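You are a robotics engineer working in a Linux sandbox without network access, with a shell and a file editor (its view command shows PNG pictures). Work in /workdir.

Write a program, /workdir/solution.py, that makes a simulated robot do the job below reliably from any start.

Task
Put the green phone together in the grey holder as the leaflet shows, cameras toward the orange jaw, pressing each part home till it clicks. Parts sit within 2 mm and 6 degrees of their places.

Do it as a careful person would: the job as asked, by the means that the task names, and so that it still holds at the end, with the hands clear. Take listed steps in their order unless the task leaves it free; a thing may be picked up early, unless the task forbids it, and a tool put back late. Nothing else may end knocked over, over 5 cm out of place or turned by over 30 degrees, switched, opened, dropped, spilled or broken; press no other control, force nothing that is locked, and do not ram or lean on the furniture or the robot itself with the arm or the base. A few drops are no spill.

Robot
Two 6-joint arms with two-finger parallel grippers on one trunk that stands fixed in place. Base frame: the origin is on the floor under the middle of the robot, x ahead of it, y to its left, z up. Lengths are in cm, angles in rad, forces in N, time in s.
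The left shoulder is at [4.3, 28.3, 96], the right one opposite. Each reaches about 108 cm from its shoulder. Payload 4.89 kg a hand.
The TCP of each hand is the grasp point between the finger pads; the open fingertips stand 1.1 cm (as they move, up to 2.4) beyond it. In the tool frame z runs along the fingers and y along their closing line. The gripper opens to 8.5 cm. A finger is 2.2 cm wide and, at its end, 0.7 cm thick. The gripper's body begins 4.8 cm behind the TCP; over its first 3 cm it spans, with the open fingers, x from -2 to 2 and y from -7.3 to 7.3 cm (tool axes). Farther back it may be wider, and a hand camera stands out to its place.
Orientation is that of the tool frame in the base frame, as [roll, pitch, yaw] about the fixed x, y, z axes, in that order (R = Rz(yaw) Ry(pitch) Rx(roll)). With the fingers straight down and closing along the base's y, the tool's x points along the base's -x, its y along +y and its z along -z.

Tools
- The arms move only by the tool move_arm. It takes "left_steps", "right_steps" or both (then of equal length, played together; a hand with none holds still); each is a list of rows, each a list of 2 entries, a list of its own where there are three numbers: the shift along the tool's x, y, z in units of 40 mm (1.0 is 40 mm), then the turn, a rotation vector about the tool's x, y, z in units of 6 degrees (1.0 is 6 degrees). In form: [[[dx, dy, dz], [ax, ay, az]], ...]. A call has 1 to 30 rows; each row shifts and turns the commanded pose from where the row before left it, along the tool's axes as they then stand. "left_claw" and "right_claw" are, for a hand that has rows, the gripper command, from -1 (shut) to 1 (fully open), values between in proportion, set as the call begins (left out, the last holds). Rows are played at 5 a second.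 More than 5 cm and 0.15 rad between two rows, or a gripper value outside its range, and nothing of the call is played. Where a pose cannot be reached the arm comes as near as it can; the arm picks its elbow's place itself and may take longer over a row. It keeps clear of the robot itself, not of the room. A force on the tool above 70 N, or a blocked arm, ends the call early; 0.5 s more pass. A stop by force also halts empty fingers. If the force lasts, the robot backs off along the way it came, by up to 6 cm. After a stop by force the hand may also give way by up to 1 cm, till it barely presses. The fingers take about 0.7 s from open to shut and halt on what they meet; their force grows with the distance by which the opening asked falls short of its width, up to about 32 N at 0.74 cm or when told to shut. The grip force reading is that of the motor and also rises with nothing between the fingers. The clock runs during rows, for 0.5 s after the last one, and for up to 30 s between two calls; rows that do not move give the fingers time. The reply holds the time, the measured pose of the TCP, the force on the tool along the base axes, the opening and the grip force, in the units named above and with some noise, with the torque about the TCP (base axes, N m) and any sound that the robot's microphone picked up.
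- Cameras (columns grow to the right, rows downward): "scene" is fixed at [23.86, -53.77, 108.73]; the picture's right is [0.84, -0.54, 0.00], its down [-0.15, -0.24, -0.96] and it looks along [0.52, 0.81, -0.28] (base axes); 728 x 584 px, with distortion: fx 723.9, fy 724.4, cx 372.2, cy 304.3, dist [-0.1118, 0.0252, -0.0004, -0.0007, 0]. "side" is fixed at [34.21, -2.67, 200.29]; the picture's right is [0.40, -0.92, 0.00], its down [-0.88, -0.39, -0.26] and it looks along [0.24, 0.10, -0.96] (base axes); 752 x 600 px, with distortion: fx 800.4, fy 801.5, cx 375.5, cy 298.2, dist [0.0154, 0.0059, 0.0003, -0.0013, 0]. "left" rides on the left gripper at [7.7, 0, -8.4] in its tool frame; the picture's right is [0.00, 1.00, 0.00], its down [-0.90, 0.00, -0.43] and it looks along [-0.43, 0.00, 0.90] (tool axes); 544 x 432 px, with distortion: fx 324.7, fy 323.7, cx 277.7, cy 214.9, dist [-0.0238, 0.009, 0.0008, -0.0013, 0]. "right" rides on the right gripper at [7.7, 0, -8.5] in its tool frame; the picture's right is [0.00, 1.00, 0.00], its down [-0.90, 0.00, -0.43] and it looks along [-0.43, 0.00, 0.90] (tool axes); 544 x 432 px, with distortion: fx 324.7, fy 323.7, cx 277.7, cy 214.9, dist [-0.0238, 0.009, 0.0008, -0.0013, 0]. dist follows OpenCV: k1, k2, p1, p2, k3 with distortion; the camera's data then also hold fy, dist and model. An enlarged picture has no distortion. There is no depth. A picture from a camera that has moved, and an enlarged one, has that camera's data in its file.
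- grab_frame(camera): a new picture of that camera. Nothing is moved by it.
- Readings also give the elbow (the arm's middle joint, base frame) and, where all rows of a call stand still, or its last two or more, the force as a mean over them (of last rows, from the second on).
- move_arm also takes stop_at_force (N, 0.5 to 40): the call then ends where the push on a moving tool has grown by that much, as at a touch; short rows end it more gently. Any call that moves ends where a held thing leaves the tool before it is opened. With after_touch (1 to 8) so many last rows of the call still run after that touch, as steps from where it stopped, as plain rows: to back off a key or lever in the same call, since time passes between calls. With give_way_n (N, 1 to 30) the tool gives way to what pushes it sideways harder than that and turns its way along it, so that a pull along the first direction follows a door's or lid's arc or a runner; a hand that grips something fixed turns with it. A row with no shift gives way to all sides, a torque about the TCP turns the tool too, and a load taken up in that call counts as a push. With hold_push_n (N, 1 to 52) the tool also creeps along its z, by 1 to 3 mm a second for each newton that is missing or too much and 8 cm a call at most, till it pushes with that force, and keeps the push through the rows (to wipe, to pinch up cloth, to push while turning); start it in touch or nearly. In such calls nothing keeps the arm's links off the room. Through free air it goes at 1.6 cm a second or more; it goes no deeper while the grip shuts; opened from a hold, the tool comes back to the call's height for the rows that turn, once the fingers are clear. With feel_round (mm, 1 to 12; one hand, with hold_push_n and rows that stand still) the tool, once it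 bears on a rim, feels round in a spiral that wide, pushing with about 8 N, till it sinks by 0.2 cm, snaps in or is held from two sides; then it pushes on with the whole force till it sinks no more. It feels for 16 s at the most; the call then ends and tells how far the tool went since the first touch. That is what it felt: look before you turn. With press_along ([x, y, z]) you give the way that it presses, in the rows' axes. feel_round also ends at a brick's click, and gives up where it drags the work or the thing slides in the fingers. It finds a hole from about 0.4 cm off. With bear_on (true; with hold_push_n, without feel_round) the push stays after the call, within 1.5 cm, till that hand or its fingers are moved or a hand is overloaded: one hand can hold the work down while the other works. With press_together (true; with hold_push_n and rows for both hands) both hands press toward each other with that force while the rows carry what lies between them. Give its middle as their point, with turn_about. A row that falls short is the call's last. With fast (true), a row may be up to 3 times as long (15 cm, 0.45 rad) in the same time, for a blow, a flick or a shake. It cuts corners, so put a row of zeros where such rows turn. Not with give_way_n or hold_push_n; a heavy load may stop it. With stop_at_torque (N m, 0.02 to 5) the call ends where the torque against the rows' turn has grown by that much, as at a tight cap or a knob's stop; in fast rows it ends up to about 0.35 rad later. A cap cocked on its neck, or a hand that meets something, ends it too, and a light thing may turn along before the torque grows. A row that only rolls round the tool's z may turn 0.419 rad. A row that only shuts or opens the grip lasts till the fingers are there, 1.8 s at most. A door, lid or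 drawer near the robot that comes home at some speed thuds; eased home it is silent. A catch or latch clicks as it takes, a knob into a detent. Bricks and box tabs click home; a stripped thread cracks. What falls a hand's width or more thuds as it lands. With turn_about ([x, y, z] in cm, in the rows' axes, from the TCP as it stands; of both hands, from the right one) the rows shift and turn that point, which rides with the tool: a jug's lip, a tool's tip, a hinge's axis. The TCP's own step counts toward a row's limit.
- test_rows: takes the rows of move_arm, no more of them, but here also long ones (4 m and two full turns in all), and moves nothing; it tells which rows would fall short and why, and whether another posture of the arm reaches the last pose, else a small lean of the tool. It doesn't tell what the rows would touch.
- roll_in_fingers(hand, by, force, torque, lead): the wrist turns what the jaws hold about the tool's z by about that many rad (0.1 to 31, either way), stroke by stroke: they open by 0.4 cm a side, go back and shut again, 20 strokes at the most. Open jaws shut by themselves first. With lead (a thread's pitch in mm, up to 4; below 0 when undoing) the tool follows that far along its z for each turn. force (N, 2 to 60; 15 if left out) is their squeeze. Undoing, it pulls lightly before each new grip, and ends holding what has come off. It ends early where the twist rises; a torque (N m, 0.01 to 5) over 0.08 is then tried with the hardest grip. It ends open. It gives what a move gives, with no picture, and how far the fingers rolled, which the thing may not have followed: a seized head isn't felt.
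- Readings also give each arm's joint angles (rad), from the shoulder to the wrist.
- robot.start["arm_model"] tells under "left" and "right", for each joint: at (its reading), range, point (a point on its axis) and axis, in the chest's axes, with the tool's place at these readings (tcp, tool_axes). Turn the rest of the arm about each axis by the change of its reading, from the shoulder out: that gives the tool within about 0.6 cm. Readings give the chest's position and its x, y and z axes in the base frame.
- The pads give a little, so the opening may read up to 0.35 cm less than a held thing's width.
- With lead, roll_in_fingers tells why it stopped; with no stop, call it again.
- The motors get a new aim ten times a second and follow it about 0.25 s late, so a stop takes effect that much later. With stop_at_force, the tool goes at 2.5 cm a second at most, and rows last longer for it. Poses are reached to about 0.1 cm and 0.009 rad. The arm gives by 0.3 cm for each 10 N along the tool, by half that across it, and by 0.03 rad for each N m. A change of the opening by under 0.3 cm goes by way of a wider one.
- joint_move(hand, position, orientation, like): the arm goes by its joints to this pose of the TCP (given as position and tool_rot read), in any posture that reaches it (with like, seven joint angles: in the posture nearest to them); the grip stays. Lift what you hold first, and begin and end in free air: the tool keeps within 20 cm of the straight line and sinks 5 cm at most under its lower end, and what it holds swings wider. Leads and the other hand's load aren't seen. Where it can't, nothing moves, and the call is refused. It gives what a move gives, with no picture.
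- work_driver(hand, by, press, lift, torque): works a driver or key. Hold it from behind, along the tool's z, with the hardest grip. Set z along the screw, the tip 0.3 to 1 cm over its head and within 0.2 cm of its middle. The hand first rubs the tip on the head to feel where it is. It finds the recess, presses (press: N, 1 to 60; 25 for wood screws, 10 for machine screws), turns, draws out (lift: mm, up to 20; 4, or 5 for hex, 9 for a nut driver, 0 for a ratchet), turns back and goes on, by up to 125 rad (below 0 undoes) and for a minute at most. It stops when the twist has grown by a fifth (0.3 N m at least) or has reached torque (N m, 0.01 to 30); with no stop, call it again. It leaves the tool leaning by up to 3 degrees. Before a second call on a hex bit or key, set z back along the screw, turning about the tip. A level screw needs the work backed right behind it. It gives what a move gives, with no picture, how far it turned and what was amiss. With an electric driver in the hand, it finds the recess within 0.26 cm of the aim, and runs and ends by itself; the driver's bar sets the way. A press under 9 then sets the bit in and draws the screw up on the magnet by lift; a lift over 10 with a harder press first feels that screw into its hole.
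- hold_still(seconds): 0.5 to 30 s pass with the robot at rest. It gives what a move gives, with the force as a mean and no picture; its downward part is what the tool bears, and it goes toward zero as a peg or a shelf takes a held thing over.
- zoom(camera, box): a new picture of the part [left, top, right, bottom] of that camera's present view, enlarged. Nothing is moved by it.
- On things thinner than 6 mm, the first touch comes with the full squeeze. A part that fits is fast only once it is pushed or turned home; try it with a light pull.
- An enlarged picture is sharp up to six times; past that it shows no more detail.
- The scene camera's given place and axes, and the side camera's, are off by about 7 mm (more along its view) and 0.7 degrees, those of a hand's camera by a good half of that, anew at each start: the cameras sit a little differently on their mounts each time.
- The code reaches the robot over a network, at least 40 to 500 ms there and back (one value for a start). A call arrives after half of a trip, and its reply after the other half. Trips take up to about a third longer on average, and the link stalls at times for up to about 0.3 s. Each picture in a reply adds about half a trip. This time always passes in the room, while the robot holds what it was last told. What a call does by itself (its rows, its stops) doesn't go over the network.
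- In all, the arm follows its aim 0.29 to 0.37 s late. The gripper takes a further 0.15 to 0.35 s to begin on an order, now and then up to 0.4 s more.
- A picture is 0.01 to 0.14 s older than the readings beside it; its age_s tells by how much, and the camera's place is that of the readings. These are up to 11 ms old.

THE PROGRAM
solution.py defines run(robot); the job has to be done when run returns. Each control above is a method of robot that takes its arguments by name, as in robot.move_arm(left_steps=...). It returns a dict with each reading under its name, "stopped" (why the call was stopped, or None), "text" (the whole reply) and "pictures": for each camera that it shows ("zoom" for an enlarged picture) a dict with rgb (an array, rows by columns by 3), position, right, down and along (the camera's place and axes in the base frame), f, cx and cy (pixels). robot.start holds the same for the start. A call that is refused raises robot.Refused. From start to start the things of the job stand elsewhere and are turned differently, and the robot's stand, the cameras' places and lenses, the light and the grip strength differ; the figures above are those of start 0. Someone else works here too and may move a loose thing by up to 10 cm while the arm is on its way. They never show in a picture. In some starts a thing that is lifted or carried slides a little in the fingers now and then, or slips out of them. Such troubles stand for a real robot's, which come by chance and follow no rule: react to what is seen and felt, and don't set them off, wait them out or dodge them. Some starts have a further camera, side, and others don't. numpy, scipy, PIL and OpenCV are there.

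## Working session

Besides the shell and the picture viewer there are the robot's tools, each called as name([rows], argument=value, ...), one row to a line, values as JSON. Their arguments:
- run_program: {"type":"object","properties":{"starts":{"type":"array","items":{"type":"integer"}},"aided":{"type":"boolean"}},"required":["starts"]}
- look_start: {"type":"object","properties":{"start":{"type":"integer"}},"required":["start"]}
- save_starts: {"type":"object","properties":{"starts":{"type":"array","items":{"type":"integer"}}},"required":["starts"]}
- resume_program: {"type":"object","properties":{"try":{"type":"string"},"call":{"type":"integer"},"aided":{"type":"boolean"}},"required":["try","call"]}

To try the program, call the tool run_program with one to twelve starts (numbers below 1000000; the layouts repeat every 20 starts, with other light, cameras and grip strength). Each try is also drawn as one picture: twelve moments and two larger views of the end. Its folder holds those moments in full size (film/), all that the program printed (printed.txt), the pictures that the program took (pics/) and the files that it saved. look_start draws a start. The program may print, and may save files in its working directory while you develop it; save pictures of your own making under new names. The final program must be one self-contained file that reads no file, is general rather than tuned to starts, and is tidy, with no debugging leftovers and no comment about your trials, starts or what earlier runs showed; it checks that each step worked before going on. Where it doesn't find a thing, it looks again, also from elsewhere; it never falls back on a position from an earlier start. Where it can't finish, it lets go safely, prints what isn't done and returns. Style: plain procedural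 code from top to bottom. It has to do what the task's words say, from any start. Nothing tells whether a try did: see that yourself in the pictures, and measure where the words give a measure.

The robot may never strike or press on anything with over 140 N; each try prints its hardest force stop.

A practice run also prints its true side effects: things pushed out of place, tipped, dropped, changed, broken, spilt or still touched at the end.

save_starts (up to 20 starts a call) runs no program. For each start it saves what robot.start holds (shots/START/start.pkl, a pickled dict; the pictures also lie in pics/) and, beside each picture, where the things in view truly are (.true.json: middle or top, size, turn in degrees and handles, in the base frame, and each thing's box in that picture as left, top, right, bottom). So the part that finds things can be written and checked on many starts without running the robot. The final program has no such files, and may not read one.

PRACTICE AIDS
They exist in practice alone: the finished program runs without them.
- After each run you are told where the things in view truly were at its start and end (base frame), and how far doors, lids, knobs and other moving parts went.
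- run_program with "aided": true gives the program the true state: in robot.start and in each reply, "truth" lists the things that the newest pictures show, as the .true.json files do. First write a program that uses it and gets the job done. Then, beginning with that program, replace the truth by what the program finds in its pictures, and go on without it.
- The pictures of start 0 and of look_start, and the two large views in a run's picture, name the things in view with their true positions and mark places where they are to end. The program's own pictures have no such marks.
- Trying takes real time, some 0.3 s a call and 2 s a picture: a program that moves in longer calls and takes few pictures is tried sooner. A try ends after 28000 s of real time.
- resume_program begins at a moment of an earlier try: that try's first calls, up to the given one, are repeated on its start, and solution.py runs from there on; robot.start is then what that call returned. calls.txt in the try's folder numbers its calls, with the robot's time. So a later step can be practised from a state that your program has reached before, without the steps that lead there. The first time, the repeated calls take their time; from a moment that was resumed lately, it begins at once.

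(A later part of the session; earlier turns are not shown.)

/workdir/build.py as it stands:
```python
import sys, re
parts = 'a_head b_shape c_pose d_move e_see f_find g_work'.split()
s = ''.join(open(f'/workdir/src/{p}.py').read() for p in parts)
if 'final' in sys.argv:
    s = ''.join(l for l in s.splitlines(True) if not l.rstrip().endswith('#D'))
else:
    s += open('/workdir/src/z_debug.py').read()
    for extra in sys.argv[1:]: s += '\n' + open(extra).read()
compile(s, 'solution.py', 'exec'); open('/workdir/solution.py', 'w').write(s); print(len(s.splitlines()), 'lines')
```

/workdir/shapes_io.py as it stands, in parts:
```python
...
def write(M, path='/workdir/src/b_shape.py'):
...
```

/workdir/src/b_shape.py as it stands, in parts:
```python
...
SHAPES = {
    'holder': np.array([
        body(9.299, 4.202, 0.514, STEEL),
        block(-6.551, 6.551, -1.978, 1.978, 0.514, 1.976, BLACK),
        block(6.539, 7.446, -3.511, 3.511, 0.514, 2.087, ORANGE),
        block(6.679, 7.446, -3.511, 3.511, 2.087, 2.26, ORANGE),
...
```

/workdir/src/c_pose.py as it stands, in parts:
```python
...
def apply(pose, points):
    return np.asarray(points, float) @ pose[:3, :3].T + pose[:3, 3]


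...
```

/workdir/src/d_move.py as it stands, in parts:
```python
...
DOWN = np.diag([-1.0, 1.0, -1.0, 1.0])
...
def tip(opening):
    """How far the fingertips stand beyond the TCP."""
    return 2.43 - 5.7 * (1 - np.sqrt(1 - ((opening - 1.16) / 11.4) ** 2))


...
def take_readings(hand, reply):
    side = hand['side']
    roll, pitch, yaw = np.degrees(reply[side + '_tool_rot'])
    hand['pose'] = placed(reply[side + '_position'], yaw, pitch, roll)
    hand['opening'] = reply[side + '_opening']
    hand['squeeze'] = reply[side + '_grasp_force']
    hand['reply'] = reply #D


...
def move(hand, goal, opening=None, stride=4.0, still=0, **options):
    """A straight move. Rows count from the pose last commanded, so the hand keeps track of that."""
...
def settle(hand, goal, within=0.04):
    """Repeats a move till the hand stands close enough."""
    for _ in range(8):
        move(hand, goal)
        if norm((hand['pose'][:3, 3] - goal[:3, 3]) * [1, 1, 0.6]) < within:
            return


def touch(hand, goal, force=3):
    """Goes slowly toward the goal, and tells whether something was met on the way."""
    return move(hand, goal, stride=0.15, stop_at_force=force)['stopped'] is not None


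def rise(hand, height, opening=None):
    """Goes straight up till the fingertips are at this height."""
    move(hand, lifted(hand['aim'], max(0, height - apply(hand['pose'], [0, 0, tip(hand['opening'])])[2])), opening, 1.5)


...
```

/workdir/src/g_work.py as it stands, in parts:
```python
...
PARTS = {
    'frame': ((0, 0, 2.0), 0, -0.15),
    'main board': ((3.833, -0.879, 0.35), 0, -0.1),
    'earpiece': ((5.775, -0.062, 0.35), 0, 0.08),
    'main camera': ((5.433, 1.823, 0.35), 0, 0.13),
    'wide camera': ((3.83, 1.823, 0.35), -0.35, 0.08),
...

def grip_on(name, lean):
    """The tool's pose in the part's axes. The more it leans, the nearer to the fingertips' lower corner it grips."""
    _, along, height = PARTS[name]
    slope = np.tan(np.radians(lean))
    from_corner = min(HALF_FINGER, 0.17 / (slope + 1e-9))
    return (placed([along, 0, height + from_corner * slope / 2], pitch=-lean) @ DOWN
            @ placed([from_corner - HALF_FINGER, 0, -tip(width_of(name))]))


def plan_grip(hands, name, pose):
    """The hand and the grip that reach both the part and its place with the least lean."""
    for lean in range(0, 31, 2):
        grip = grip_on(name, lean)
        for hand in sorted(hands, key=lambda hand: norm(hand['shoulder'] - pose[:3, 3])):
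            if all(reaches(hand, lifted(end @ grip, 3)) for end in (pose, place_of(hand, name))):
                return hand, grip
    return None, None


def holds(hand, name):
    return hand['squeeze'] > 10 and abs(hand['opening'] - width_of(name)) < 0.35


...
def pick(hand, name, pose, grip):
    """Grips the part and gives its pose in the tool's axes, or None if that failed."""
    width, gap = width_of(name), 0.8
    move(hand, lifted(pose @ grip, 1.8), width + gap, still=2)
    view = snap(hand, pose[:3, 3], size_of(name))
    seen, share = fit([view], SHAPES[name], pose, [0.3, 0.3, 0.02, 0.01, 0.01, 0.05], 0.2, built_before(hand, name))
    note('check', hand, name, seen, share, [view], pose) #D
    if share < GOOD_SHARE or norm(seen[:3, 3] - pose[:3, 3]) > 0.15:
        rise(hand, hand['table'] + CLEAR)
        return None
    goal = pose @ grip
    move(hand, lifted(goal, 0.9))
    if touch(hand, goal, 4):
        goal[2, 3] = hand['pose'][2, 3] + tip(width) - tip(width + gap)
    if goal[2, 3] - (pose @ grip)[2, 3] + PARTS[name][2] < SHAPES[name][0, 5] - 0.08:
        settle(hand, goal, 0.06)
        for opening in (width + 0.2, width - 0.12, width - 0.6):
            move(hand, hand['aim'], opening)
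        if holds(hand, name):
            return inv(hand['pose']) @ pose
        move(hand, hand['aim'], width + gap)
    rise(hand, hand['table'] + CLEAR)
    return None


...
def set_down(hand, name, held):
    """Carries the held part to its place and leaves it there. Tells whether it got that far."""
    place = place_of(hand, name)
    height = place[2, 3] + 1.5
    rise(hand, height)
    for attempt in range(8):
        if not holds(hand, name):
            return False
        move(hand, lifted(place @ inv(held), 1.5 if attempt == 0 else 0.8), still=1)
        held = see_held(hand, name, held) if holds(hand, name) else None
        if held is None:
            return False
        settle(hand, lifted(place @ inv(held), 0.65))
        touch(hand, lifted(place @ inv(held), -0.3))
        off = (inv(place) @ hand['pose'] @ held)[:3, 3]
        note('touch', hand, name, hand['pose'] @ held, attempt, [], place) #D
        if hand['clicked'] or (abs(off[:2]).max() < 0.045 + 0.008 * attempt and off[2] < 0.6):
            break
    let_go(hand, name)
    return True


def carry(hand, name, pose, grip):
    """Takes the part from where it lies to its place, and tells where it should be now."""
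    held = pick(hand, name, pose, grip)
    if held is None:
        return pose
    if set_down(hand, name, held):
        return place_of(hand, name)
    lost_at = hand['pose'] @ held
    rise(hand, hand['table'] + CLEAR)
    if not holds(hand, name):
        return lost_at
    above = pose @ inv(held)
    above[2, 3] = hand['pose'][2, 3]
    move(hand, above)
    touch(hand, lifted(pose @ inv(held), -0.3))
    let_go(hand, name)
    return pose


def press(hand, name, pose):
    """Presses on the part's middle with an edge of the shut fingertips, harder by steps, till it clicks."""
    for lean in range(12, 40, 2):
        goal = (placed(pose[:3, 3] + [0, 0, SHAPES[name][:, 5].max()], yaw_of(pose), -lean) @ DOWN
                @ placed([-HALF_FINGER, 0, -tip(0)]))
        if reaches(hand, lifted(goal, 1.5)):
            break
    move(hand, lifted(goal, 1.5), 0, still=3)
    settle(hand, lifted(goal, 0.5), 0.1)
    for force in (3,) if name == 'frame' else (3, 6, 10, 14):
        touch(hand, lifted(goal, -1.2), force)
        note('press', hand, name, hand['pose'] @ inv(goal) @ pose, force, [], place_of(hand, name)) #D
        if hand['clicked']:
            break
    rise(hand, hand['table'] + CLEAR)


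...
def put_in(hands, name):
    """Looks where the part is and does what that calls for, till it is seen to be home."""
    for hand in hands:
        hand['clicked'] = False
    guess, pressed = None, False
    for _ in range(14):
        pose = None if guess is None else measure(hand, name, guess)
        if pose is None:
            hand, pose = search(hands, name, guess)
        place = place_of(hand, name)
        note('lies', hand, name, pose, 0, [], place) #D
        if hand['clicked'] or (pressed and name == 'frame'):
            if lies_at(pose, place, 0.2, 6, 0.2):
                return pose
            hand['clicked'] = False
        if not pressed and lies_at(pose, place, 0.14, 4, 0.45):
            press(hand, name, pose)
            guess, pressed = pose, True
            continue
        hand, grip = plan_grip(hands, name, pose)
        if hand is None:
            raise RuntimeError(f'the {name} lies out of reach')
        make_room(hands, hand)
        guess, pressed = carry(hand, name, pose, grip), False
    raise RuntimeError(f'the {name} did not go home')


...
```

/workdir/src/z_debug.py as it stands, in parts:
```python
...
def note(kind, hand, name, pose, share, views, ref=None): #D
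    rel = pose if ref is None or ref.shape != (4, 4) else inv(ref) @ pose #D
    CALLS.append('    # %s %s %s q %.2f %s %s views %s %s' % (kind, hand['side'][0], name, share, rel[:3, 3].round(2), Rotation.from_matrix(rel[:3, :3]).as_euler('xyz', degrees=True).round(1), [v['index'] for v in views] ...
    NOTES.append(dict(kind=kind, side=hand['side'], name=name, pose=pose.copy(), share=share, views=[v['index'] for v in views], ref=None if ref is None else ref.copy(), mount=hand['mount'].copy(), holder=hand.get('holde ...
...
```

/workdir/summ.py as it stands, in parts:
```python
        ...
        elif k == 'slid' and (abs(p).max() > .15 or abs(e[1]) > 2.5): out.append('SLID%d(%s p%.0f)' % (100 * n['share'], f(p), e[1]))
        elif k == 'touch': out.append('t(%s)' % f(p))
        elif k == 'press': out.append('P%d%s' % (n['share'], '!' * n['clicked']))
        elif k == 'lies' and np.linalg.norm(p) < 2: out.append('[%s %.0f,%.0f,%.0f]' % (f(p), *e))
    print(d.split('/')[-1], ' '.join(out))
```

View /workdir/my/t.png

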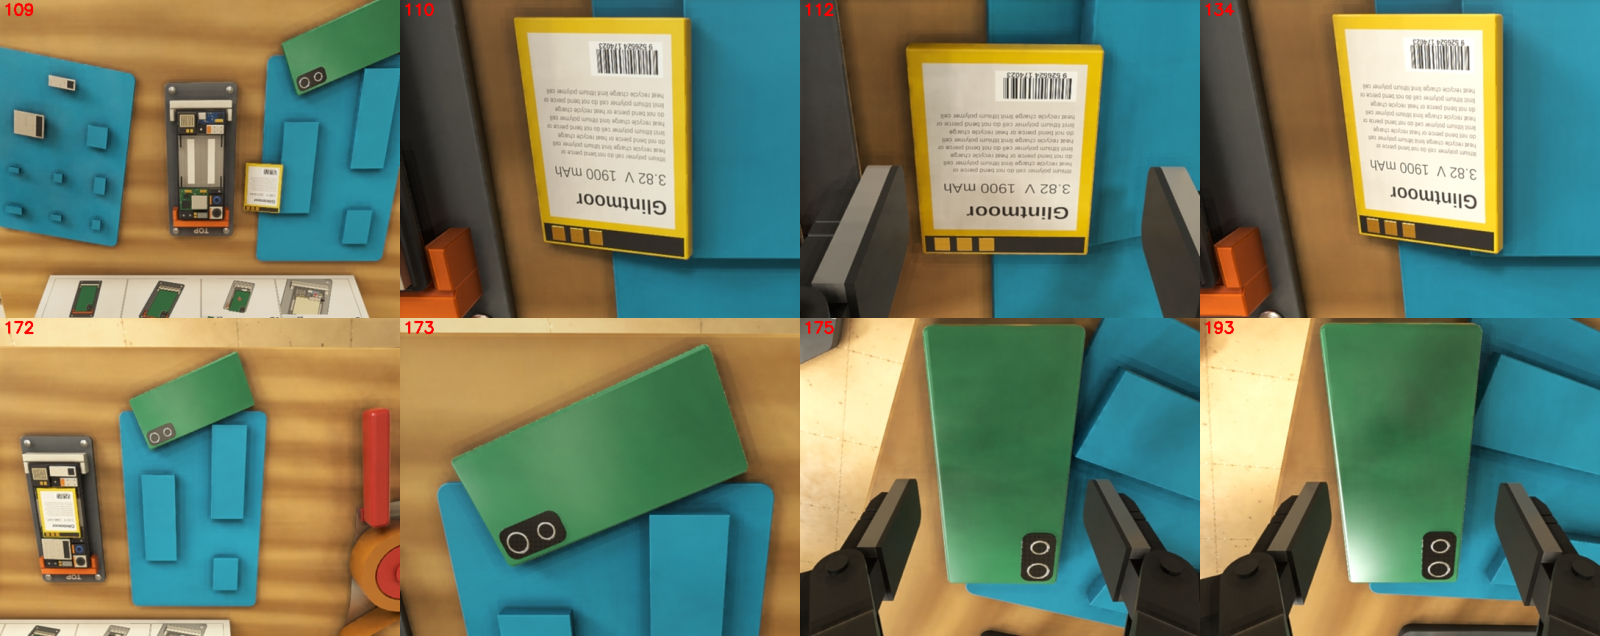

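```bash
cd /workdir; python3 - <<'E'
p='src/d_move.py'; s=open(p).read()
s=s.replace("""    hand['squeeze'] = reply[side + '_grasp_force']
""","""    hand['squeeze'] = reply[side + '_grasp_force']
    hand['push'] = reply[side + '_wrist_force'][2]
""")
s=s.replace('''    """Repeats a move till the hand stands close enough."""
    for _ in range(8):
        move(hand, goal)
        if norm((hand['pose'][:3, 3] - goal[:3, 3]) * [1, 1, 0.6]) < within:
            return
''','''    """Repeats a move till the hand stands close enough, or bears on something."""
    for _ in range(8):
        if hand['push'] > 2.5 or norm((hand['pose'][:3, 3] - goal[:3, 3]) * [1, 1, 0.6]) < within:
            return
        move(hand, goal)
''')
s=s.replace("stop_at_force=force)['stopped'] is not None","stop_at_force=force)['stopped'] is not None or hand['push'] > 2.5")
open(p,'w').write(s)
p='src/g_work.py'; s=open(p).read()
s=s.replace("hand['squeeze'] > 10","hand['squeeze'] > 4")
s=s.replace("for force in (3,) if name == 'frame' else (3, 6, 10, 14):","for force in (3, 6, 10, 14):")
s=s.replace("if hand['clicked'] or (pressed and name == 'frame'):","if hand['clicked']:")
s=s.replace('''    if touch(hand, goal, 4):
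        goal[2, 3] = hand['pose'][2, 3] + tip(width) - tip(width + gap)
    if goal[2, 3] - (pose @ grip)[2, 3] + PARTS[name][2] < SHAPES[name][0, 5] - 0.08:
        settle(hand, goal, 0.06)
        for opening''','''    if not touch(hand, goal):
        settle(hand, goal, 0.06)
    note('down', hand, name, hand['pose'] @ inv(grip), 0, [], pose) #D
    if apply(inv(pose) @ hand['pose'], [0, 0, tip(width + gap)])[2] < SHAPES[name][0, 5] + tip(width) - tip(width + gap):
        for opening''')
s=s.replace('''def grip_on(name, lean):''','''def grip_on(name, lean, along):''').replace("    _, along, height = PARTS[name]\n","    height = PARTS[name][2]\n")
s=s.replace('''def plan_grip(hands, name, pose):
    """The hand and the grip that reach both the part and its place with the least lean."""
    for lean in range(0, 31, 2):
        grip = grip_on(name, lean)
''','''def plan_grip(hands, name, pose, misses=0):
    """The hand and the grip that reach both the part and its place with the least lean.

    After a miss the grip is tried toward the part's ends, where the fingers may have more room."""
    off_middle = min(SHAPES[name][0, 3] + 0.4, 2.5)
    for lean in range(0, 31, 2):
        grip = grip_on(name, lean, (PARTS[name][1], off_middle, -off_middle)[misses % 3])
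''')
s=s.replace('''def carry(hand, name, pose, grip):
    """Takes the part from where it lies to its place, and tells where it should be now."""
    held = pick(hand, name, pose, grip)
    if held is None:
        return pose
''','''def carry(hand, name, pose, held):
    """Takes the held part from where it lay to its place, and tells where it should be now."""
''')
s=s.replace("guess, pressed = None, False\n","guess, pressed, misses = None, False, 0\n")
s=s.replace("plan_grip(hands, name, pose)\n        if hand is None","plan_grip(hands, name, pose, misses)\n        if hand is None")
s=s.replace('''        guess, pressed = carry(hand, name, pose, grip), False
''','''        held, pressed = pick(hand, name, pose, grip), False
        if held is None:
            guess, misses = pose, misses + 1
        else:
            guess, misses = carry(hand, name, pose, held), 0
''')
s=s.replace("1.5 if attempt == 0 else 0.8), still=1)","1.3 if attempt == 0 else 0.8), stride=2.5, still=1)").replace("height = place[2, 3] + 1.5\n    rise(hand, height)","rise(hand, place[2, 3] + 1.3)")
s=s.replace("    lost_at = hand['pose'] @ held\n","    lost_at = hand['pose'] @ held\n    note('lost', hand, name, lost_at, holds(hand, name), [], pose) #D\n")
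open(p,'w').write(s)
p='summ.py'; s=open(p).read()
s=s.replace("        elif k == 'touch'","        elif k == 'lost': out.append('LOST%d(%s)' % (n['share'], f(p)))\n        elif k == 'down' and abs(p).max() > .1: out.append('DOWN(%s)' % f(p))\n        elif k == 'touch'")
s=s.replace("    print(d.split('/')[-1], ' '.join(out))","""    lines = ' '.join(out).split('\\n')
    if '-a' not in sys.argv: lines = [l for l in lines if l.count(' M') > 3 or 'LOST' in l or 'DOWN' in l or l.count(' s') > 2 or 'P10' in l]
    print(d.split('/')[-1], open(d + '/printed.txt').read().replace('\\n', ' ')[:150], *['\\n' + l[:700] for l in lines])""")
open(p,'w').write(s)
E
python3 build.py
```

```text
959 lines
```

run_program(starts=[40,42,43,45,46,47,48,49,50,51,52,53])

```text
start 40: the program ran to its end; ended at 822 s after 582 calls; force stops 0; side effects: none; picture: runs/019_start40/film.png
truly, at the start (base frame, cm): bare phone frame middle [70.7, 23.8, 75.5], turned -90.0 degrees; main board middle [62.4, 1.2, 75.4], turned -95.0 degrees; main camera middle [73.4, 1.1, 75.5], turned -95.0 degrees; earpiece middle [67.4, -9.1, 75.4], turned -95.0 degrees; wide camera middle [67.8, -3.7, 75.5], turned -95.0 degrees; usb board middle [72.6, -9.5, 75.4], turned -95.0 degrees; vibration motor middle [73.0, -4.1, 75.4], turned -95.0 degrees; loudspeaker middle [68.2, 1.5, 75.5], turned -95.0 degrees; slim battery middle [78.1, 32.2, 75.4], turned -90.0 degrees; board cover middle [61.8, -6.8, 75.3], turned -95.0 degrees; port cover middle [56.9, -2.8, 75.3], turned -95.0 degrees; green back shell middle [56.2, 32.0, 74.6], turned 174.0 degrees; large parts mat middle [70.7, 28.0, 74.6], turned -90.0 degrees; small parts mat middle [65.2, -3.5, 74.6], turned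 -95.0 degrees; light switch rocker middle [98.6, -5.0, 114.3], turned to 7.0 degrees (shut -7.0, open 7.0); green phone leaflet middle [92.2, 13.7, 88.5], turned -89.0 degrees
truly, at the end (base frame, cm): bare phone frame middle [70.0, 10.0, 76.3], turned -90.0 degrees; main board middle [73.8, 9.1, 76.5], turned -90.0 degrees; main camera middle [75.4, 11.8, 76.6], turned -90.0 degrees; earpiece middle [75.8, 9.9, 76.6], turned -91.0 degrees; wide camera middle [73.8, 11.8, 76.6], turned -90.0 degrees; usb board middle [64.4, 11.1, 76.5], turned -91.0 degrees; vibration motor middle [65.6, 11.6, 76.6], turned -90.0 degrees; loudspeaker middle [65.0, 8.4, 76.6], turned -91.0 degrees; slim battery middle [69.3, 10.0, 76.6], turned -91.0 degrees; board cover middle [73.8, 9.1, 76.8], turned -91.0 degrees; port cover middle [64.4, 11.1, 76.8], turned -90.0 degrees; green back shell middle [70.0, 10.0, 76.8], turned -90.0 degrees; large parts mat middle [70.7, 28.0, 74.6], turned -90.0 degrees; red tape gun middle [72.4, 50.4, 76.9], turned 10.0 degrees; brown return carton right bottom flap middle [61.3, 70.0, 74.4], turned to -0.0 degrees (shut 90.0, open 0.0); brown return carton back bottom flap middle [60.9, 73.0, 75.1], turned to 0.0 degrees (shut 90.0, open 0.0)
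truly, parts that move: light switch rocker turns from -7 (shut) to 7 (open) degrees: 7 at the start, 7 to 7 on the way, 7 at the end; brown return carton right bottom flap turns from 90 (shut) to 0 (open) degrees: -0 at the start, -0 to -0 on the way, -0 at the end; brown return carton back bottom flap turns from 90 (shut) to 0 (open) degrees: 0 at the start, 0 to 0 on the way, 0 at the end; brown return carton right wall turns from 90 (shut) to 0 (open) degrees: 2 at the start, 2 to 2 on the way, 2 at the end
The phone is together.
calls 437 pictures 145 real 1112

start 42: the program ran to its end; ended at 865 s after 680 calls; force stops 0; side effects: none; picture: runs/019_start42/film.png
truly, at the start (base frame, cm): bare phone frame middle [77.2, 19.6, 75.5], turned -102.0 degrees; main board middle [74.6, -4.5, 75.4], turned -94.0 degrees; main camera middle [85.6, -4.5, 75.5], turned -94.0 degrees; earpiece middle [79.6, -14.7, 75.4], turned -94.0 degrees; wide camera middle [80.0, -9.3, 75.5], turned -94.0 degrees; usb board middle [84.8, -15.1, 75.4], turned -94.0 degrees; vibration motor middle [85.2, -9.7, 75.4], turned -94.0 degrees; loudspeaker middle [80.4, -4.2, 75.5], turned -94.0 degrees; slim battery middle [86.2, 26.3, 75.4], turned -102.0 degrees; board cover middle [74.0, -12.5, 75.3], turned -94.0 degrees; port cover middle [69.1, -8.6, 75.3], turned -94.0 degrees; green back shell middle [73.5, 29.0, 75.0], turned -102.0 degrees; large parts mat middle [78.1, 23.7, 74.6], turned -102.0 degrees; small parts mat middle [77.4, -9.2, 74.6], turned -94.0 degrees; red tape gun middle [82.4, 45.4, 76.9], turned 10.0 degrees
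truly, at the end (base frame, cm): bare phone frame middle [80.0, 5.0, 76.3], turned -90.0 degrees; main board middle [83.8, 4.1, 76.5], turned -90.0 degrees; main camera middle [85.4, 6.8, 76.6], turned -90.0 degrees; earpiece middle [85.8, 4.9, 76.6], turned -91.0 degrees; wide camera middle [83.8, 6.8, 76.6], turned -90.0 degrees; usb board middle [74.4, 6.1, 76.5], turned -90.0 degrees; vibration motor middle [75.6, 6.6, 76.6], turned -90.0 degrees; loudspeaker middle [74.9, 3.4, 76.6], turned -90.0 degrees; slim battery middle [79.3, 5.0, 76.6], turned -90.0 degrees; board cover middle [83.8, 4.1, 76.8], turned -90.0 degrees; port cover middle [74.4, 6.1, 76.8], turned -91.0 degrees; green back shell middle [80.0, 5.0, 76.8], turned -90.0 degrees; large parts mat middle [78.1, 23.8, 74.6], turned -102.0 degrees; red tape gun middle [82.4, 45.4, 76.9], turned 10.0 degrees; brown return carton right bottom flap middle [71.3, 65.0, 74.4], turned to -0.0 degrees (shut 90.0, open 0.0); brown return carton back bottom flap middle [70.9, 68.0, 75.1], turned to 0.0 degrees (shut 90.0, open 0.0)
truly, parts that move: light switch rocker turns from -7 (shut) to 7 (open) degrees: 7 at the start, 7 to 7 on the way, 7 at the end; brown return carton right bottom flap turns from 90 (shut) to 0 (open) degrees: -0 at the start, -0 to -0 on the way, -0 at the end; brown return carton back bottom flap turns from 90 (shut) to 0 (open) degrees: 0 at the start, 0 to 0 on the way, 0 at the end; brown return carton right top flap turns from 90 (shut) to 0 (open) degrees: -0 at the start, -0 to -0 on the way, -0 at the end; brown return carton right wall turns from 90 (shut) to 0 (open) degrees: 2 at the start, 2 to 2 on the way, 2 at the end
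The phone is together.
calls 516 pictures 164 real 1215

start 43: the program ran to its end; ended at 732 s after 536 calls; force stops 0; side effects: none; picture: runs/019_start43/film.png
truly, at the start (base frame, cm): bare phone frame middle [80.7, 11.0, 75.5], turned -87.0 degrees; main board middle [79.0, -11.0, 75.4], turned -95.0 degrees; main camera middle [90.0, -11.2, 75.5], turned -95.0 degrees; earpiece middle [83.9, -21.3, 75.4], turned -95.0 degrees; wide camera middle [84.4, -15.9, 75.5], turned -95.0 degrees; usb board middle [89.0, -21.7, 75.4], turned -95.0 degrees; vibration motor middle [89.5, -16.4, 75.4], turned -95.0 degrees; loudspeaker middle [84.8, -10.7, 75.5], turned -95.0 degrees; slim battery middle [87.7, 19.7, 75.4], turned -87.0 degrees; board cover middle [78.2, -18.9, 75.3], turned -95.0 degrees; port cover middle [73.4, -14.9, 75.3], turned -95.0 degrees; green back shell middle [74.7, 19.1, 75.0], turned -87.0 degrees; small parts mat middle [81.8, -15.7, 74.6], turned -95.0 degrees; large parts mat middle [80.5, 15.2, 74.6], turned -87.0 degrees
truly, at the end (base frame, cm): bare phone frame middle [80.0, 0.0, 76.3], turned -90.0 degrees; main board middle [83.8, -0.9, 76.5], turned -90.0 degrees; main camera middle [85.4, 1.8, 76.6], turned -90.0 degrees; earpiece middle [85.8, -0.1, 76.6], turned -90.0 degrees; wide camera middle [83.8, 1.8, 76.6], turned -90.0 degrees; usb board middle [74.4, 1.1, 76.5], turned -90.0 degrees; vibration motor middle [75.6, 1.6, 76.6], turned -90.0 degrees; loudspeaker middle [75.0, -1.6, 76.6], turned -90.0 degrees; slim battery middle [79.3, 0.0, 76.6], turned -90.0 degrees; board cover middle [83.8, -0.9, 76.8], turned -91.0 degrees; port cover middle [74.4, 1.1, 76.8], turned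 -91.0 degrees; green back shell middle [80.0, 0.0, 76.8], turned -90.0 degrees; brown return carton right bottom flap middle [71.3, 60.0, 74.4], turned to -0.0 degrees (shut 90.0, open 0.0); brown return carton back bottom flap middle [70.9, 63.0, 75.1], turned to 0.0 degrees (shut 90.0, open 0.0); red tape gun middle [82.4, 40.4, 76.9], turned 10.0 degrees; brown return carton right wall middle [79.0, 60.0, 74.4], turned to 2.0 degrees (shut 90.0, open 0.0)
truly, parts that move: light switch rocker turns from -7 (shut) to 7 (open) degrees: 7 at the start, 7 to 7 on the way, 7 at the end; brown return carton right bottom flap turns from 90 (shut) to 0 (open) degrees: -0 at the start, -0 to -0 on the way, -0 at the end; brown return carton back bottom flap turns from 90 (shut) to 0 (open) degrees: 0 at the start, 0 to 0 on the way, 0 at the end; brown return carton right wall turns from 90 (shut) to 0 (open) degrees: 2 at the start, 2 to 2 on the way, 2 at the end; brown return carton right top flap turns from 90 (shut) to 0 (open) degrees: -0 at the start, -0 to -0 on the way, -0 at the end
The phone is together.
calls 396 pictures 140 real 1048

start 45: the program ran to its end; ended at 894 s after 688 calls; force stops 0; side effects: none; picture: runs/019_start45/film.png
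truly, at the start (base frame, cm): bare phone frame middle [84.3, 5.4, 75.5], turned -93.0 degrees; main board middle [82.1, -16.1, 75.4], turned -97.0 degrees; main camera middle [93.1, -16.6, 75.5], turned -97.0 degrees; earpiece middle [86.7, -26.5, 75.4], turned -97.0 degrees; wide camera middle [87.4, -21.1, 75.5], turned -97.0 degrees; usb board middle [91.9, -27.1, 75.4], turned -97.0 degrees; vibration motor middle [92.5, -21.7, 75.4], turned -97.0 degrees; loudspeaker middle [87.9, -16.0, 75.5], turned -97.0 degrees; slim battery middle [92.1, 13.5, 75.4], turned -93.0 degrees; board cover middle [81.2, -24.0, 75.3], turned -97.0 degrees; port cover middle [76.4, -19.9, 75.3], turned -97.0 degrees; green back shell middle [76.1, 19.8, 74.6], turned -81.0 degrees; large parts mat middle [84.5, 9.6, 74.6], turned -93.0 degrees; small parts mat middle [84.8, -20.8, 74.6], turned -97.0 degrees; red tape gun middle [87.4, 35.4, 76.9], turned 10.0 degrees
truly, at the end (base frame, cm): bare phone frame middle [85.0, -5.0, 76.3], turned -90.0 degrees; main board middle [88.8, -5.9, 76.5], turned -90.0 degrees; main camera middle [90.4, -3.2, 76.6], turned -90.0 degrees; earpiece middle [90.8, -5.1, 76.6], turned -90.0 degrees; wide camera middle [88.8, -3.2, 76.6], turned -91.0 degrees; usb board middle [79.4, -3.9, 76.5], turned -91.0 degrees; vibration motor middle [80.6, -3.4, 76.6], turned -90.0 degrees; loudspeaker middle [79.9, -6.6, 76.6], turned -90.0 degrees; slim battery middle [84.3, -5.0, 76.6], turned -91.0 degrees; board cover middle [88.8, -5.9, 76.8], turned -90.0 degrees; port cover middle [79.4, -3.9, 76.8], turned -90.0 degrees; green back shell middle [85.0, -5.0, 76.8], turned -90.0 degrees; brown return carton right bottom flap middle [76.3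, 55.0, 74.4], turned to -0.0 degrees (shut 90.0, open 0.0); brown return carton back bottom flap middle [75.9, 58.0, 75.1], turned to 0.0 degrees (shut 90.0, open 0.0); brown return carton right wall middle [84.0, 55.0, 74.4], turned to 2.0 degrees (shut 90.0, open 0.0); brown return carton back wall middle [84.0, 58.0, 75.1], turned to 178.0 degrees (shut 90.0, open 0.0)
truly, parts that move: light switch rocker turns from -7 (shut) to 7 (open) degrees: 7 at the start, 7 to 7 on the way, 7 at the end; brown return carton right wall turns from 90 (shut) to 0 (open) degrees: 2 at the start, 2 to 2 on the way, 2 at the end; brown return carton back wall turns from 90 (shut) to 0 (open) degrees: 178 at the start, 178 to 178 on the way, 178 at the end; brown return carton right top flap turns from 90 (shut) to 0 (open) degrees: -0 at the start, -0 to -0 on the way, -0 at the end; brown return carton right bottom flap turns from 90 (shut) to 0 (open) degrees: -0 at the start, -0 to -0 on the way, -0 at the end; brown return carton back bottom flap turns from 90 (shut) to 0 (open) degrees: 0 at the start, 0 to 0 on the way, 0 at the end
The phone is together.
calls 533 pictures 155 real 1172

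start 46: the program ran to its end; ended at 801 s after 558 calls; force stops 0; side effects: none; picture: runs/019_start46/film.png
truly, at the start (base frame, cm): bare phone frame middle [79.7, 9.0, 75.5], turned -88.0 degrees; main board middle [75.7, -11.7, 75.4], turned -77.0 degrees; main camera middle [86.2, -8.5, 75.5], turned -77.0 degrees; earpiece middle [83.5, -20.0, 75.4], turned -77.0 degrees; wide camera middle [82.3, -14.7, 75.5], turned -77.0 degrees; usb board middle [88.6, -18.9, 75.4], turned -77.0 degrees; vibration motor middle [87.4, -13.6, 75.4], turned -77.0 degrees; loudspeaker middle [81.2, -9.7, 75.5], turned -77.0 degrees; slim battery middle [86.8, 17.7, 75.4], turned -88.0 degrees; board cover middle [77.5, -19.5, 75.3], turned -77.0 degrees; port cover middle [71.6, -17.2, 75.3], turned -77.0 degrees; green back shell middle [65.4, 10.1, 74.6], turned -177.0 degrees; small parts mat middle [79.8, -15.3, 74.6], turned -77.0 degrees; large parts mat middle [79.6, 13.2, 74.6], turned -88.0 degrees
truly, at the end (base frame, cm): bare phone frame middle [80.0, 0.0, 76.3], turned -90.0 degrees; main board middle [83.8, -0.9, 76.5], turned -90.0 degrees; main camera middle [85.4, 1.8, 76.6], turned -90.0 degrees; earpiece middle [85.8, -0.1, 76.6], turned -90.0 degrees; wide camera middle [83.8, 1.8, 76.6], turned -90.0 degrees; usb board middle [74.4, 1.1, 76.5], turned -91.0 degrees; vibration motor middle [75.6, 1.6, 76.6], turned -90.0 degrees; loudspeaker middle [74.9, -1.6, 76.6], turned -90.0 degrees; slim battery middle [79.3, 0.0, 76.6], turned -90.0 degrees; board cover middle [83.8, -0.9, 76.8], turned -90.0 degrees; port cover middle [74.4, 1.1, 76.8], turned -91.0 degrees; green back shell middle [80.0, 0.0, 76.8],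 turned -90.0 degrees; brown return carton right bottom flap middle [71.3, 60.0, 74.4], turned to -0.0 degrees (shut 90.0, open 0.0); brown return carton back bottom flap middle [70.9, 63.0, 75.1], turned to 0.0 degrees (shut 90.0, open 0.0); red tape gun middle [82.4, 40.4, 76.9], turned 10.0 degrees; brown return carton right wall middle [79.0, 60.0, 74.4], turned to 2.0 degrees (shut 90.0, open 0.0)
truly, parts that move: light switch rocker turns from -7 (shut) to 7 (open) degrees: 7 at the start, 7 to 7 on the way, 7 at the end; brown return carton right bottom flap turns from 90 (shut) to 0 (open) degrees: -0 at the start, -0 to -0 on the way, -0 at the end; brown return carton back bottom flap turns from 90 (shut) to 0 (open) degrees: 0 at the start, 0 to 0 on the way, 0 at the end; brown return carton right wall turns from 90 (shut) to 0 (open) degrees: 2 at the start, 2 to 2 on the way, 2 at the end
The phone is together.
calls 424 pictures 134 real 1048

start 47: the program ran to its end; ended at 722 s after 500 calls; force stops 0; side effects: none; picture: runs/019_start47/film.png
truly, at the start (base frame, cm): bare phone frame middle [80.5, 11.8, 75.5], turned -90.0 degrees; main board middle [74.7, -9.5, 75.4], turned -86.0 degrees; main camera middle [85.6, -8.0, 75.5], turned -86.0 degrees; earpiece middle [81.1, -18.9, 75.4], turned -86.0 degrees; wide camera middle [80.8, -13.5, 75.5], turned -86.0 degrees; usb board middle [86.3, -18.5, 75.4], turned -86.0 degrees; vibration motor middle [86.0, -13.2, 75.4], turned -86.0 degrees; loudspeaker middle [80.5, -8.3, 75.5], turned -86.0 degrees; slim battery middle [87.9, 20.2, 75.4], turned -90.0 degrees; board cover middle [75.2, -17.4, 75.3], turned -86.0 degrees; port cover middle [69.8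, -14.2, 75.3], turned -86.0 degrees; green back shell middle [67.0, 12.1, 74.6], turned -175.0 degrees; small parts mat middle [78.2, -13.6, 74.6], turned -86.0 degrees; large parts mat middle [80.5, 16.0, 74.6], turned -90.0 degrees
truly, at the end (base frame, cm): bare phone frame middle [80.0, 0.0, 76.3], turned -90.0 degrees; main board middle [83.8, -0.9, 76.5], turned -90.0 degrees; main camera middle [85.4, 1.8, 76.6], turned -90.0 degrees; earpiece middle [85.8, -0.1, 76.6], turned -90.0 degrees; wide camera middle [83.8, 1.8, 76.6], turned -90.0 degrees; usb board middle [74.4, 1.1, 76.5], turned -90.0 degrees; vibration motor middle [75.6, 1.6, 76.6], turned -90.0 degrees; loudspeaker middle [74.9, -1.6, 76.6], turned -91.0 degrees; slim battery middle [79.3, 0.0, 76.6], turned -90.0 degrees; board cover middle [83.8, -0.9, 76.8], turned -91.0 degrees; port cover middle [74.4, 1.1, 76.8], turned -90.0 degrees; green back shell middle [80.0, 0.0, 76.8], turned -90.0 degrees; brown return carton right bottom flap middle [71.3, 60.0, 74.4], turned to -0.0 degrees (shut 90.0, open 0.0); brown return carton back bottom flap middle [70.9, 63.0, 75.1], turned to 0.0 degrees (shut 90.0, open 0.0); red tape gun middle [82.4, 40.4, 76.9], turned 10.0 degrees; brown return carton right wall middle [79.0, 60.0, 74.4], turned to 2.0 degrees (shut 90.0, open 0.0)
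truly, parts that move: light switch rocker turns from -7 (shut) to 7 (open) degrees: 7 at the start, 7 to 7 on the way, 7 at the end; brown return carton right bottom flap turns from 90 (shut) to 0 (open) degrees: -0 at the start, -0 to -0 on the way, -0 at the end; brown return carton back bottom flap turns from 90 (shut) to 0 (open) degrees: 0 at the start, 0 to 0 on the way, 0 at the end; brown return carton right wall turns from 90 (shut) to 0 (open) degrees: 2 at the start, 2 to 2 on the way, 2 at the end; brown return carton right top flap turns from 90 (shut) to 0 (open) degrees: -0 at the start, -0 to -0 on the way, -0 at the end
The phone is together.
calls 367 pictures 133 real 979

start 48: the program ran to its end; ended at 823 s after 624 calls; force stops 0; side effects: none; picture: runs/019_start48/film.png
truly, at the start (base frame, cm): bare phone frame middle [77.8, 17.5, 75.5], turned -84.0 degrees; main board middle [75.4, -8.5, 75.4], turned -92.0 degrees; main camera middle [86.4, -8.0, 75.5], turned -92.0 degrees; earpiece middle [80.9, -18.4, 75.4], turned -92.0 degrees; wide camera middle [81.0, -13.1, 75.5], turned -92.0 degrees; usb board middle [86.1, -18.6, 75.4], turned -92.0 degrees; vibration motor middle [86.2, -13.2, 75.4], turned -92.0 degrees; loudspeaker middle [81.2, -7.9, 75.5], turned -92.0 degrees; slim battery middle [84.4, 26.6, 75.4], turned -84.0 degrees; board cover middle [75.1, -16.5, 75.3], turned -92.0 degrees; port cover middle [70.0, -12.7, 75.3], turned -92.0 degrees; green back shell middle [71.4, 25.3, 75.0], turned -84.0 degrees; large parts mat middle [77.4, 21.7, 74.6], turned -84.0 degrees; small parts mat middle [78.4, -13.0, 74.6], turned -92.0 degrees
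truly, at the end (base frame, cm): bare phone frame middle [80.0, 5.0, 76.3], turned -90.0 degrees; main board middle [83.8, 4.1, 76.5], turned -90.0 degrees; main camera middle [85.4, 6.8, 76.6], turned -89.0 degrees; earpiece middle [85.8, 4.9, 76.6], turned -90.0 degrees; wide camera middle [83.8, 6.8, 76.6], turned -90.0 degrees; usb board middle [74.4, 6.1, 76.5], turned -91.0 degrees; vibration motor middle [75.6, 6.6, 76.6], turned -90.0 degrees; loudspeaker middle [75.0, 3.4, 76.6], turned -90.0 degrees; slim battery middle [79.3, 5.0, 76.6], turned -90.0 degrees; board cover middle [83.8, 4.1, 76.8], turned -89.0 degrees; port cover middle [74.4, 6.1, 76.8], turned -88.0 degrees; green back shell middle [80.0, 5.0, 76.8], turned -90.0 degrees; large parts mat middle [77.4, 21.7, 74.6], turned -84.0 degrees; brown return carton right bottom flap middle [71.3, 65.0, 74.4], turned to -0.0 degrees (shut 90.0, open 0.0); red tape gun middle [82.4, 45.4, 76.9], turned 10.0 degrees; brown return carton back bottom flap middle [70.9, 68.0, 75.1], turned to 0.0 degrees (shut 90.0, open 0.0)
truly, parts that move: light switch rocker turns from -7 (shut) to 7 (open) degrees: 7 at the start, 7 to 7 on the way, 7 at the end; brown return carton right bottom flap turns from 90 (shut) to 0 (open) degrees: -0 at the start, -0 to -0 on the way, -0 at the end; brown return carton back bottom flap turns from 90 (shut) to 0 (open) degrees: 0 at the start, 0 to 0 on the way, 0 at the end; brown return carton right top flap turns from 90 (shut) to 0 (open) degrees: -0 at the start, -0 to -0 on the way, -0 at the end; brown return carton right wall turns from 90 (shut) to 0 (open) degrees: 2 at the start, 2 to 2 on the way, 2 at the end
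The phone is together.
calls 483 pictures 141 real 1151

start 49: the program ran to its end; ended at 909 s after 606 calls; force stops 0; side effects: none; picture: runs/019_start49/film.png
truly, at the start (base frame, cm): bare phone frame middle [75.7, 27.6, 75.5], turned -86.0 degrees; main board middle [71.2, 5.8, 75.4], turned -95.0 degrees; main camera middle [82.2, 5.6, 75.5], turned -95.0 degrees; earpiece middle [76.1, -4.5, 75.4], turned -95.0 degrees; wide camera middle [76.6, 0.9, 75.5], turned -95.0 degrees; usb board middle [81.3, -5.0, 75.4], turned -95.0 degrees; vibration motor middle [81.8, 0.4, 75.4], turned -95.0 degrees; loudspeaker middle [77.1, 6.1, 75.5], turned -95.0 degrees; slim battery middle [82.5, 36.5, 75.4], turned -86.0 degrees; board cover middle [70.5, -2.2, 75.3], turned -95.0 degrees; port cover middle [65.6, 1.9, 75.3], turned -95.0 degrees; green back shell middle [69.5, 35.6, 75.0], turned -86.0 degrees; large parts mat middle [75.4, 31.8, 74.6], turned -86.0 degrees; small parts mat middle [74.0, 1.1, 74.6], turned -95.0 degrees; red tape gun middle [77.4, 55.4, 76.9], turned 10.0 degrees
truly, at the end (base frame, cm): bare phone frame middle [75.0, 15.0, 76.3], turned -90.0 degrees; main board middle [78.8, 14.1, 76.5], turned -90.0 degrees; main camera middle [80.4, 16.8, 76.6], turned -90.0 degrees; earpiece middle [80.8, 14.9, 76.6], turned -90.0 degrees; wide camera middle [78.8, 16.8, 76.6], turned -90.0 degrees; usb board middle [69.4, 16.1, 76.5], turned -90.0 degrees; vibration motor middle [70.6, 16.6, 76.6], turned -90.0 degrees; loudspeaker middle [70.0, 13.4, 76.6], turned -90.0 degrees; slim battery middle [74.3, 15.0, 76.6], turned -90.0 degrees; board cover middle [78.8, 14.1, 76.8], turned -89.0 degrees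; port cover middle [69.4, 16.1, 76.8], turned -90.0 degrees; green back shell middle [75.0, 15.0, 76.8], turned -90.0 degrees; large parts mat middle [75.4, 31.8, 74.6], turned -86.0 degrees; red tape gun middle [77.4, 55.4, 76.9], turned 10.0 degrees
truly, parts that move: light switch rocker turns from -7 (shut) to 7 (open) degrees: 7 at the start, 7 to 7 on the way, 7 at the end; brown return carton right top flap turns from 90 (shut) to 0 (open) degrees: -0 at the start, -0 to -0 on the way, -0 at the end; brown return carton right wall turns from 90 (shut) to 0 (open) degrees: 2 at the start, 2 to 2 on the way, 2 at the end
The phone is together.
calls 467 pictures 139 real 1168

start 50: the program ran to its end; ended at 764 s after 587 calls; force stops 0; side effects: none; picture: runs/019_start50/film.png
truly, at the start (base frame, cm): bare phone frame middle [72.4, 22.2, 75.5], turned -92.0 degrees; main board middle [68.7, -3.7, 75.4], turned -94.0 degrees; main camera middle [79.7, -3.8, 75.5], turned -94.0 degrees; earpiece middle [73.8, -13.9, 75.4], turned -94.0 degrees; wide camera middle [74.2, -8.6, 75.5], turned -94.0 degrees; usb board middle [78.9, -14.3, 75.4], turned -94.0 degrees; vibration motor middle [79.3, -8.9, 75.4], turned -94.0 degrees; loudspeaker middle [74.5, -3.4, 75.5], turned -94.0 degrees; slim battery middle [80.0, 30.4, 75.4], turned -92.0 degrees; board cover middle [68.1, -11.7, 75.3], turned -94.0 degrees; port cover middle [63.2, -7.7, 75.3], turned -94.0 degrees; green back shell middle [67.0, 30.8, 75.0], turned -92.0 degrees; large parts mat middle [72.5, 26.4, 74.6], turned -92.0 degrees; red tape gun middle [77.4, 50.4, 76.9], turned 10.0 degrees; small parts mat middle [71.6, -8.4, 74.6], turned -94.0 degrees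; green phone leaflet middle [96.9, 15.6, 88.5], turned -88.0 degrees
truly, at the end (base frame, cm): bare phone frame middle [75.0, 10.0, 76.3], turned -90.0 degrees; main board middle [78.8, 9.1, 76.5], turned -90.0 degrees; main camera middle [80.4, 11.8, 76.6], turned -90.0 degrees; earpiece middle [80.8, 9.9, 76.6], turned -89.0 degrees; wide camera middle [78.8, 11.8, 76.6], turned -90.0 degrees; usb board middle [69.4, 11.1, 76.5], turned -89.0 degrees; vibration motor middle [70.6, 11.6, 76.6], turned -89.0 degrees; loudspeaker middle [70.0, 8.4, 76.6], turned -90.0 degrees; slim battery middle [74.3, 10.0, 76.6], turned -90.0 degrees; board cover middle [78.8, 9.1, 76.8], turned -90.0 degrees; port cover middle [69.4, 11.1, 76.8], turned -85.0 degrees; green back shell middle [75.0, 10.0, 76.8], turned -90.0 degrees; large parts mat middle [72.5, 26.4, 74.6], turned -92.0 degrees; red tape gun middle [77.4, 50.4, 76.9], turned 10.0 degrees
truly, parts that move: brown return carton right top flap turns from 90 (shut) to 0 (open) degrees: -0 at the start, -0 to -0 on the way, -0 at the end; brown return carton right wall turns from 90 (shut) to 0 (open) degrees: 2 at the start, 2 to 2 on the way, 2 at the end
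The phone is together.
calls 444 pictures 143 real 1053

start 51: the program ran to its end; ended at 704 s after 504 calls; force stops 0; side effects: none; picture: runs/019_start51/film.png
truly, at the start (base frame, cm): bare phone frame middle [75.4, 27.6, 75.5], turned -77.0 degrees; main board middle [73.1, 1.9, 75.4], turned -84.0 degrees; main camera middle [84.0, 3.8, 75.5], turned -84.0 degrees; earpiece middle [79.9, -7.2, 75.4], turned -84.0 degrees; wide camera middle [79.3, -1.9, 75.5], turned -84.0 degrees; usb board middle [85.1, -6.7, 75.4], turned -84.0 degrees; vibration motor middle [84.5, -1.3, 75.4], turned -84.0 degrees; loudspeaker middle [78.8, 3.3, 75.5], turned -84.0 degrees; slim battery middle [80.8, 37.4, 75.4], turned -77.0 degrees; board cover middle [74.0, -6.1, 75.3], turned -84.0 degrees; port cover middle [68.4, -3.0, 75.3], turned -84.0 degrees; green back shell middle [68.1, 34.6, 75.0], turned -77.0 degrees; large parts mat middle [74.5, 31.7, 74.6], turned -77.0 degrees; red tape gun middle [77.4, 55.4, 76.9], turned 10.0 degrees
truly, at the end (base frame, cm): bare phone frame middle [75.0, 15.0, 76.3], turned -90.0 degrees; main board middle [78.8, 14.1, 76.5], turned -90.0 degrees; main camera middle [80.4, 16.8, 76.6], turned -90.0 degrees; earpiece middle [80.8, 14.9, 76.6], turned -90.0 degrees; wide camera middle [78.8, 16.8, 76.6], turned -90.0 degrees; usb board middle [69.4, 16.1, 76.5], turned -90.0 degrees; vibration motor middle [70.6, 16.6, 76.6], turned -90.0 degrees; loudspeaker middle [70.0, 13.4, 76.6], turned -90.0 degrees; slim battery middle [74.3, 15.0, 76.6], turned -90.0 degrees; board cover middle [78.8, 14.1, 76.8], turned -91.0 degrees; port cover middle [69.4, 16.1, 76.8], turned -90.0 degrees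; green back shell middle [75.0, 15.0, 76.8], turned -90.0 degrees; large parts mat middle [74.5, 31.7, 74.6], turned -77.0 degrees; red tape gun middle [77.4, 55.4, 76.9], turned 10.0 degrees
truly, parts that move: light switch rocker turns from -7 (shut) to 7 (open) degrees: 7 at the start, 7 to 7 on the way, 7 at the end; brown return carton right top flap turns from 90 (shut) to 0 (open) degrees: -0 at the start, -0 to -0 on the way, -0 at the end; brown return carton right wall turns from 90 (shut) to 0 (open) degrees: 2 at the start, 2 to 2 on the way, 2 at the end
The phone is together.
calls 374 pictures 130 real 972

start 52: the program ran to its end; ended at 905 s after 654 calls; force stops 0; side effects: none; picture: runs/019_start52/film.png
truly, at the start (base frame, cm): bare phone frame middle [75.5, 21.8, 75.5], turned -90.0 degrees; main board middle [70.3, -3.4, 75.4], turned -89.0 degrees; main camera middle [81.3, -2.3, 75.5], turned -89.0 degrees; earpiece middle [76.4, -13.0, 75.4], turned -89.0 degrees; wide camera middle [76.2, -7.6, 75.5], turned -89.0 degrees; usb board middle [81.6, -12.9, 75.4], turned -89.0 degrees; vibration motor middle [81.4, -7.5, 75.4], turned -89.0 degrees; loudspeaker middle [76.1, -2.4, 75.5], turned -89.0 degrees; slim battery middle [82.9, 30.2, 75.4], turned -90.0 degrees; board cover middle [70.5, -11.4, 75.3], turned -89.0 degrees; port cover middle [65.2, -7.9, 75.3], turned -89.0 degrees; green back shell middle [59.5, 25.8, 74.4], turned -180.0 degrees; large parts mat middle [75.5, 26.0, 74.6], turned -90.0 degrees; small parts mat middle [73.6, -7.7, 74.6], turned -89.0 degrees; red tape gun middle [77.4, 50.4, 76.9], turned 10.0 degrees; green phone leaflet middle [96.9, 10.0, 88.5], turned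 -90.0 degrees
truly, at the end (base frame, cm): bare phone frame middle [75.0, 10.0, 76.3], turned -90.0 degrees; main board middle [78.8, 9.1, 76.5], turned -90.0 degrees; main camera middle [80.4, 11.8, 76.6], turned -91.0 degrees; earpiece middle [80.8, 9.9, 76.6], turned -90.0 degrees; wide camera middle [78.8, 11.8, 76.6], turned -90.0 degrees; usb board middle [69.4, 11.1, 76.5], turned -90.0 degrees; vibration motor middle [70.6, 11.6, 76.6], turned -90.0 degrees; loudspeaker middle [70.0, 8.4, 76.6], turned -90.0 degrees; slim battery middle [74.3, 10.0, 76.6], turned -91.0 degrees; board cover middle [78.8, 9.1, 76.8], turned -89.0 degrees; port cover middle [69.4, 11.1, 76.8], turned -90.0 degrees; green back shell middle [75.0, 10.0, 76.8], turned -90.0 degrees; large parts mat middle [75.5, 26.0, 74.6], turned -90.0 degrees; red tape gun middle [77.4, 50.4, 76.9], turned 10.0 degrees; brown return carton right bottom flap middle [66.3, 70.0, 74.4], turned to -0.0 degrees (shut 90.0, open 0.0); brown return carton back bottom flap middle [65.9, 73.0, 75.1], turned to 0.0 degrees (shut 90.0, open 0.0)
truly, parts that move: light switch rocker turns from -7 (shut) to 7 (open) degrees: 7 at the start, 7 to 7 on the way, 7 at the end; brown return carton right bottom flap turns from 90 (shut) to 0 (open) degrees: -0 at the start, -0 to -0 on the way, -0 at the end; brown return carton back bottom flap turns from 90 (shut) to 0 (open) degrees: 0 at the start, 0 to 0 on the way, 0 at the end; brown return carton right top flap turns from 90 (shut) to 0 (open) degrees: -0 at the start, -0 to -0 on the way, -0 at the end
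The phone is together.
calls 501 pictures 153 real 1193

start 53: the program ran to its end; ended at 712 s after 580 calls; force stops 0; side effects: none; picture: runs/019_start53/film.png
truly, at the start (base frame, cm): bare phone frame middle [67.0, 21.9, 75.5], turned -85.0 degrees; main board middle [62.5, -4.7, 75.4], turned -90.0 degrees; main camera middle [73.5, -3.9, 75.5], turned -90.0 degrees; earpiece middle [68.3, -14.5, 75.4], turned -90.0 degrees; wide camera middle [68.3, -9.1, 75.5], turned -90.0 degrees; usb board middle [73.5, -14.5, 75.4], turned -90.0 degrees; vibration motor middle [73.5, -9.1, 75.4], turned -90.0 degrees; loudspeaker middle [68.3, -3.9, 75.5], turned -90.0 degrees; slim battery middle [73.6, 30.9, 75.4], turned -85.0 degrees; board cover middle [62.5, -12.7, 75.3], turned -90.0 degrees; port cover middle [57.3, -9.1, 75.3], turned -90.0 degrees; green back shell middle [60.7, 29.7, 75.0], turned -85.0 degrees; large parts mat middle [66.6, 26.1, 74.6], turned -85.0 degrees; small parts mat middle [65.7, -9.1, 74.6], turned -90.0 degrees; green phone leaflet middle [90.1, 5.7, 88.5], turned -88.0 degrees
truly, at the end (base frame, cm): bare phone frame middle [70.0, 10.0, 76.3], turned -90.0 degrees; main board middle [73.8, 9.1, 76.5], turned -91.0 degrees; main camera middle [75.4, 11.8, 76.6], turned -91.0 degrees; earpiece middle [75.8, 9.9, 76.6], turned -91.0 degrees; wide camera middle [73.8, 11.8, 76.6], turned -91.0 degrees; usb board middle [64.4, 11.1, 76.5], turned -90.0 degrees; vibration motor middle [65.6, 11.6, 76.6], turned -90.0 degrees; loudspeaker middle [65.0, 8.4, 76.6], turned -91.0 degrees; slim battery middle [69.3, 10.0, 76.6], turned -90.0 degrees; board cover middle [73.8, 9.1, 76.8], turned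 -91.0 degrees; port cover middle [64.4, 11.1, 76.8], turned -90.0 degrees; green back shell middle [70.0, 10.0, 76.8], turned -90.0 degrees; large parts mat middle [66.6, 26.1, 74.6], turned -85.0 degrees; red tape gun middle [72.4, 50.4, 76.9], turned 10.0 degrees; brown return carton right bottom flap middle [61.3, 70.0, 74.4], turned to -0.0 degrees (shut 90.0, open 0.0); small parts mat middle [65.7, -9.1, 74.6], turned -90.0 degrees
truly, parts that move: brown return carton right bottom flap turns from 90 (shut) to 0 (open) degrees: -0 at the start, -0 to -0 on the way, -0 at the end; brown return carton back bottom flap turns from 90 (shut) to 0 (open) degrees: 0 at the start, 0 to 0 on the way, 0 at the end; brown return carton back top flap turns from 90 (shut) to 0 (open) degrees: 0 at the start, 0 to 0 on the way, 0 at the end
The phone is together.
calls 438 pictures 142 real 1059
```

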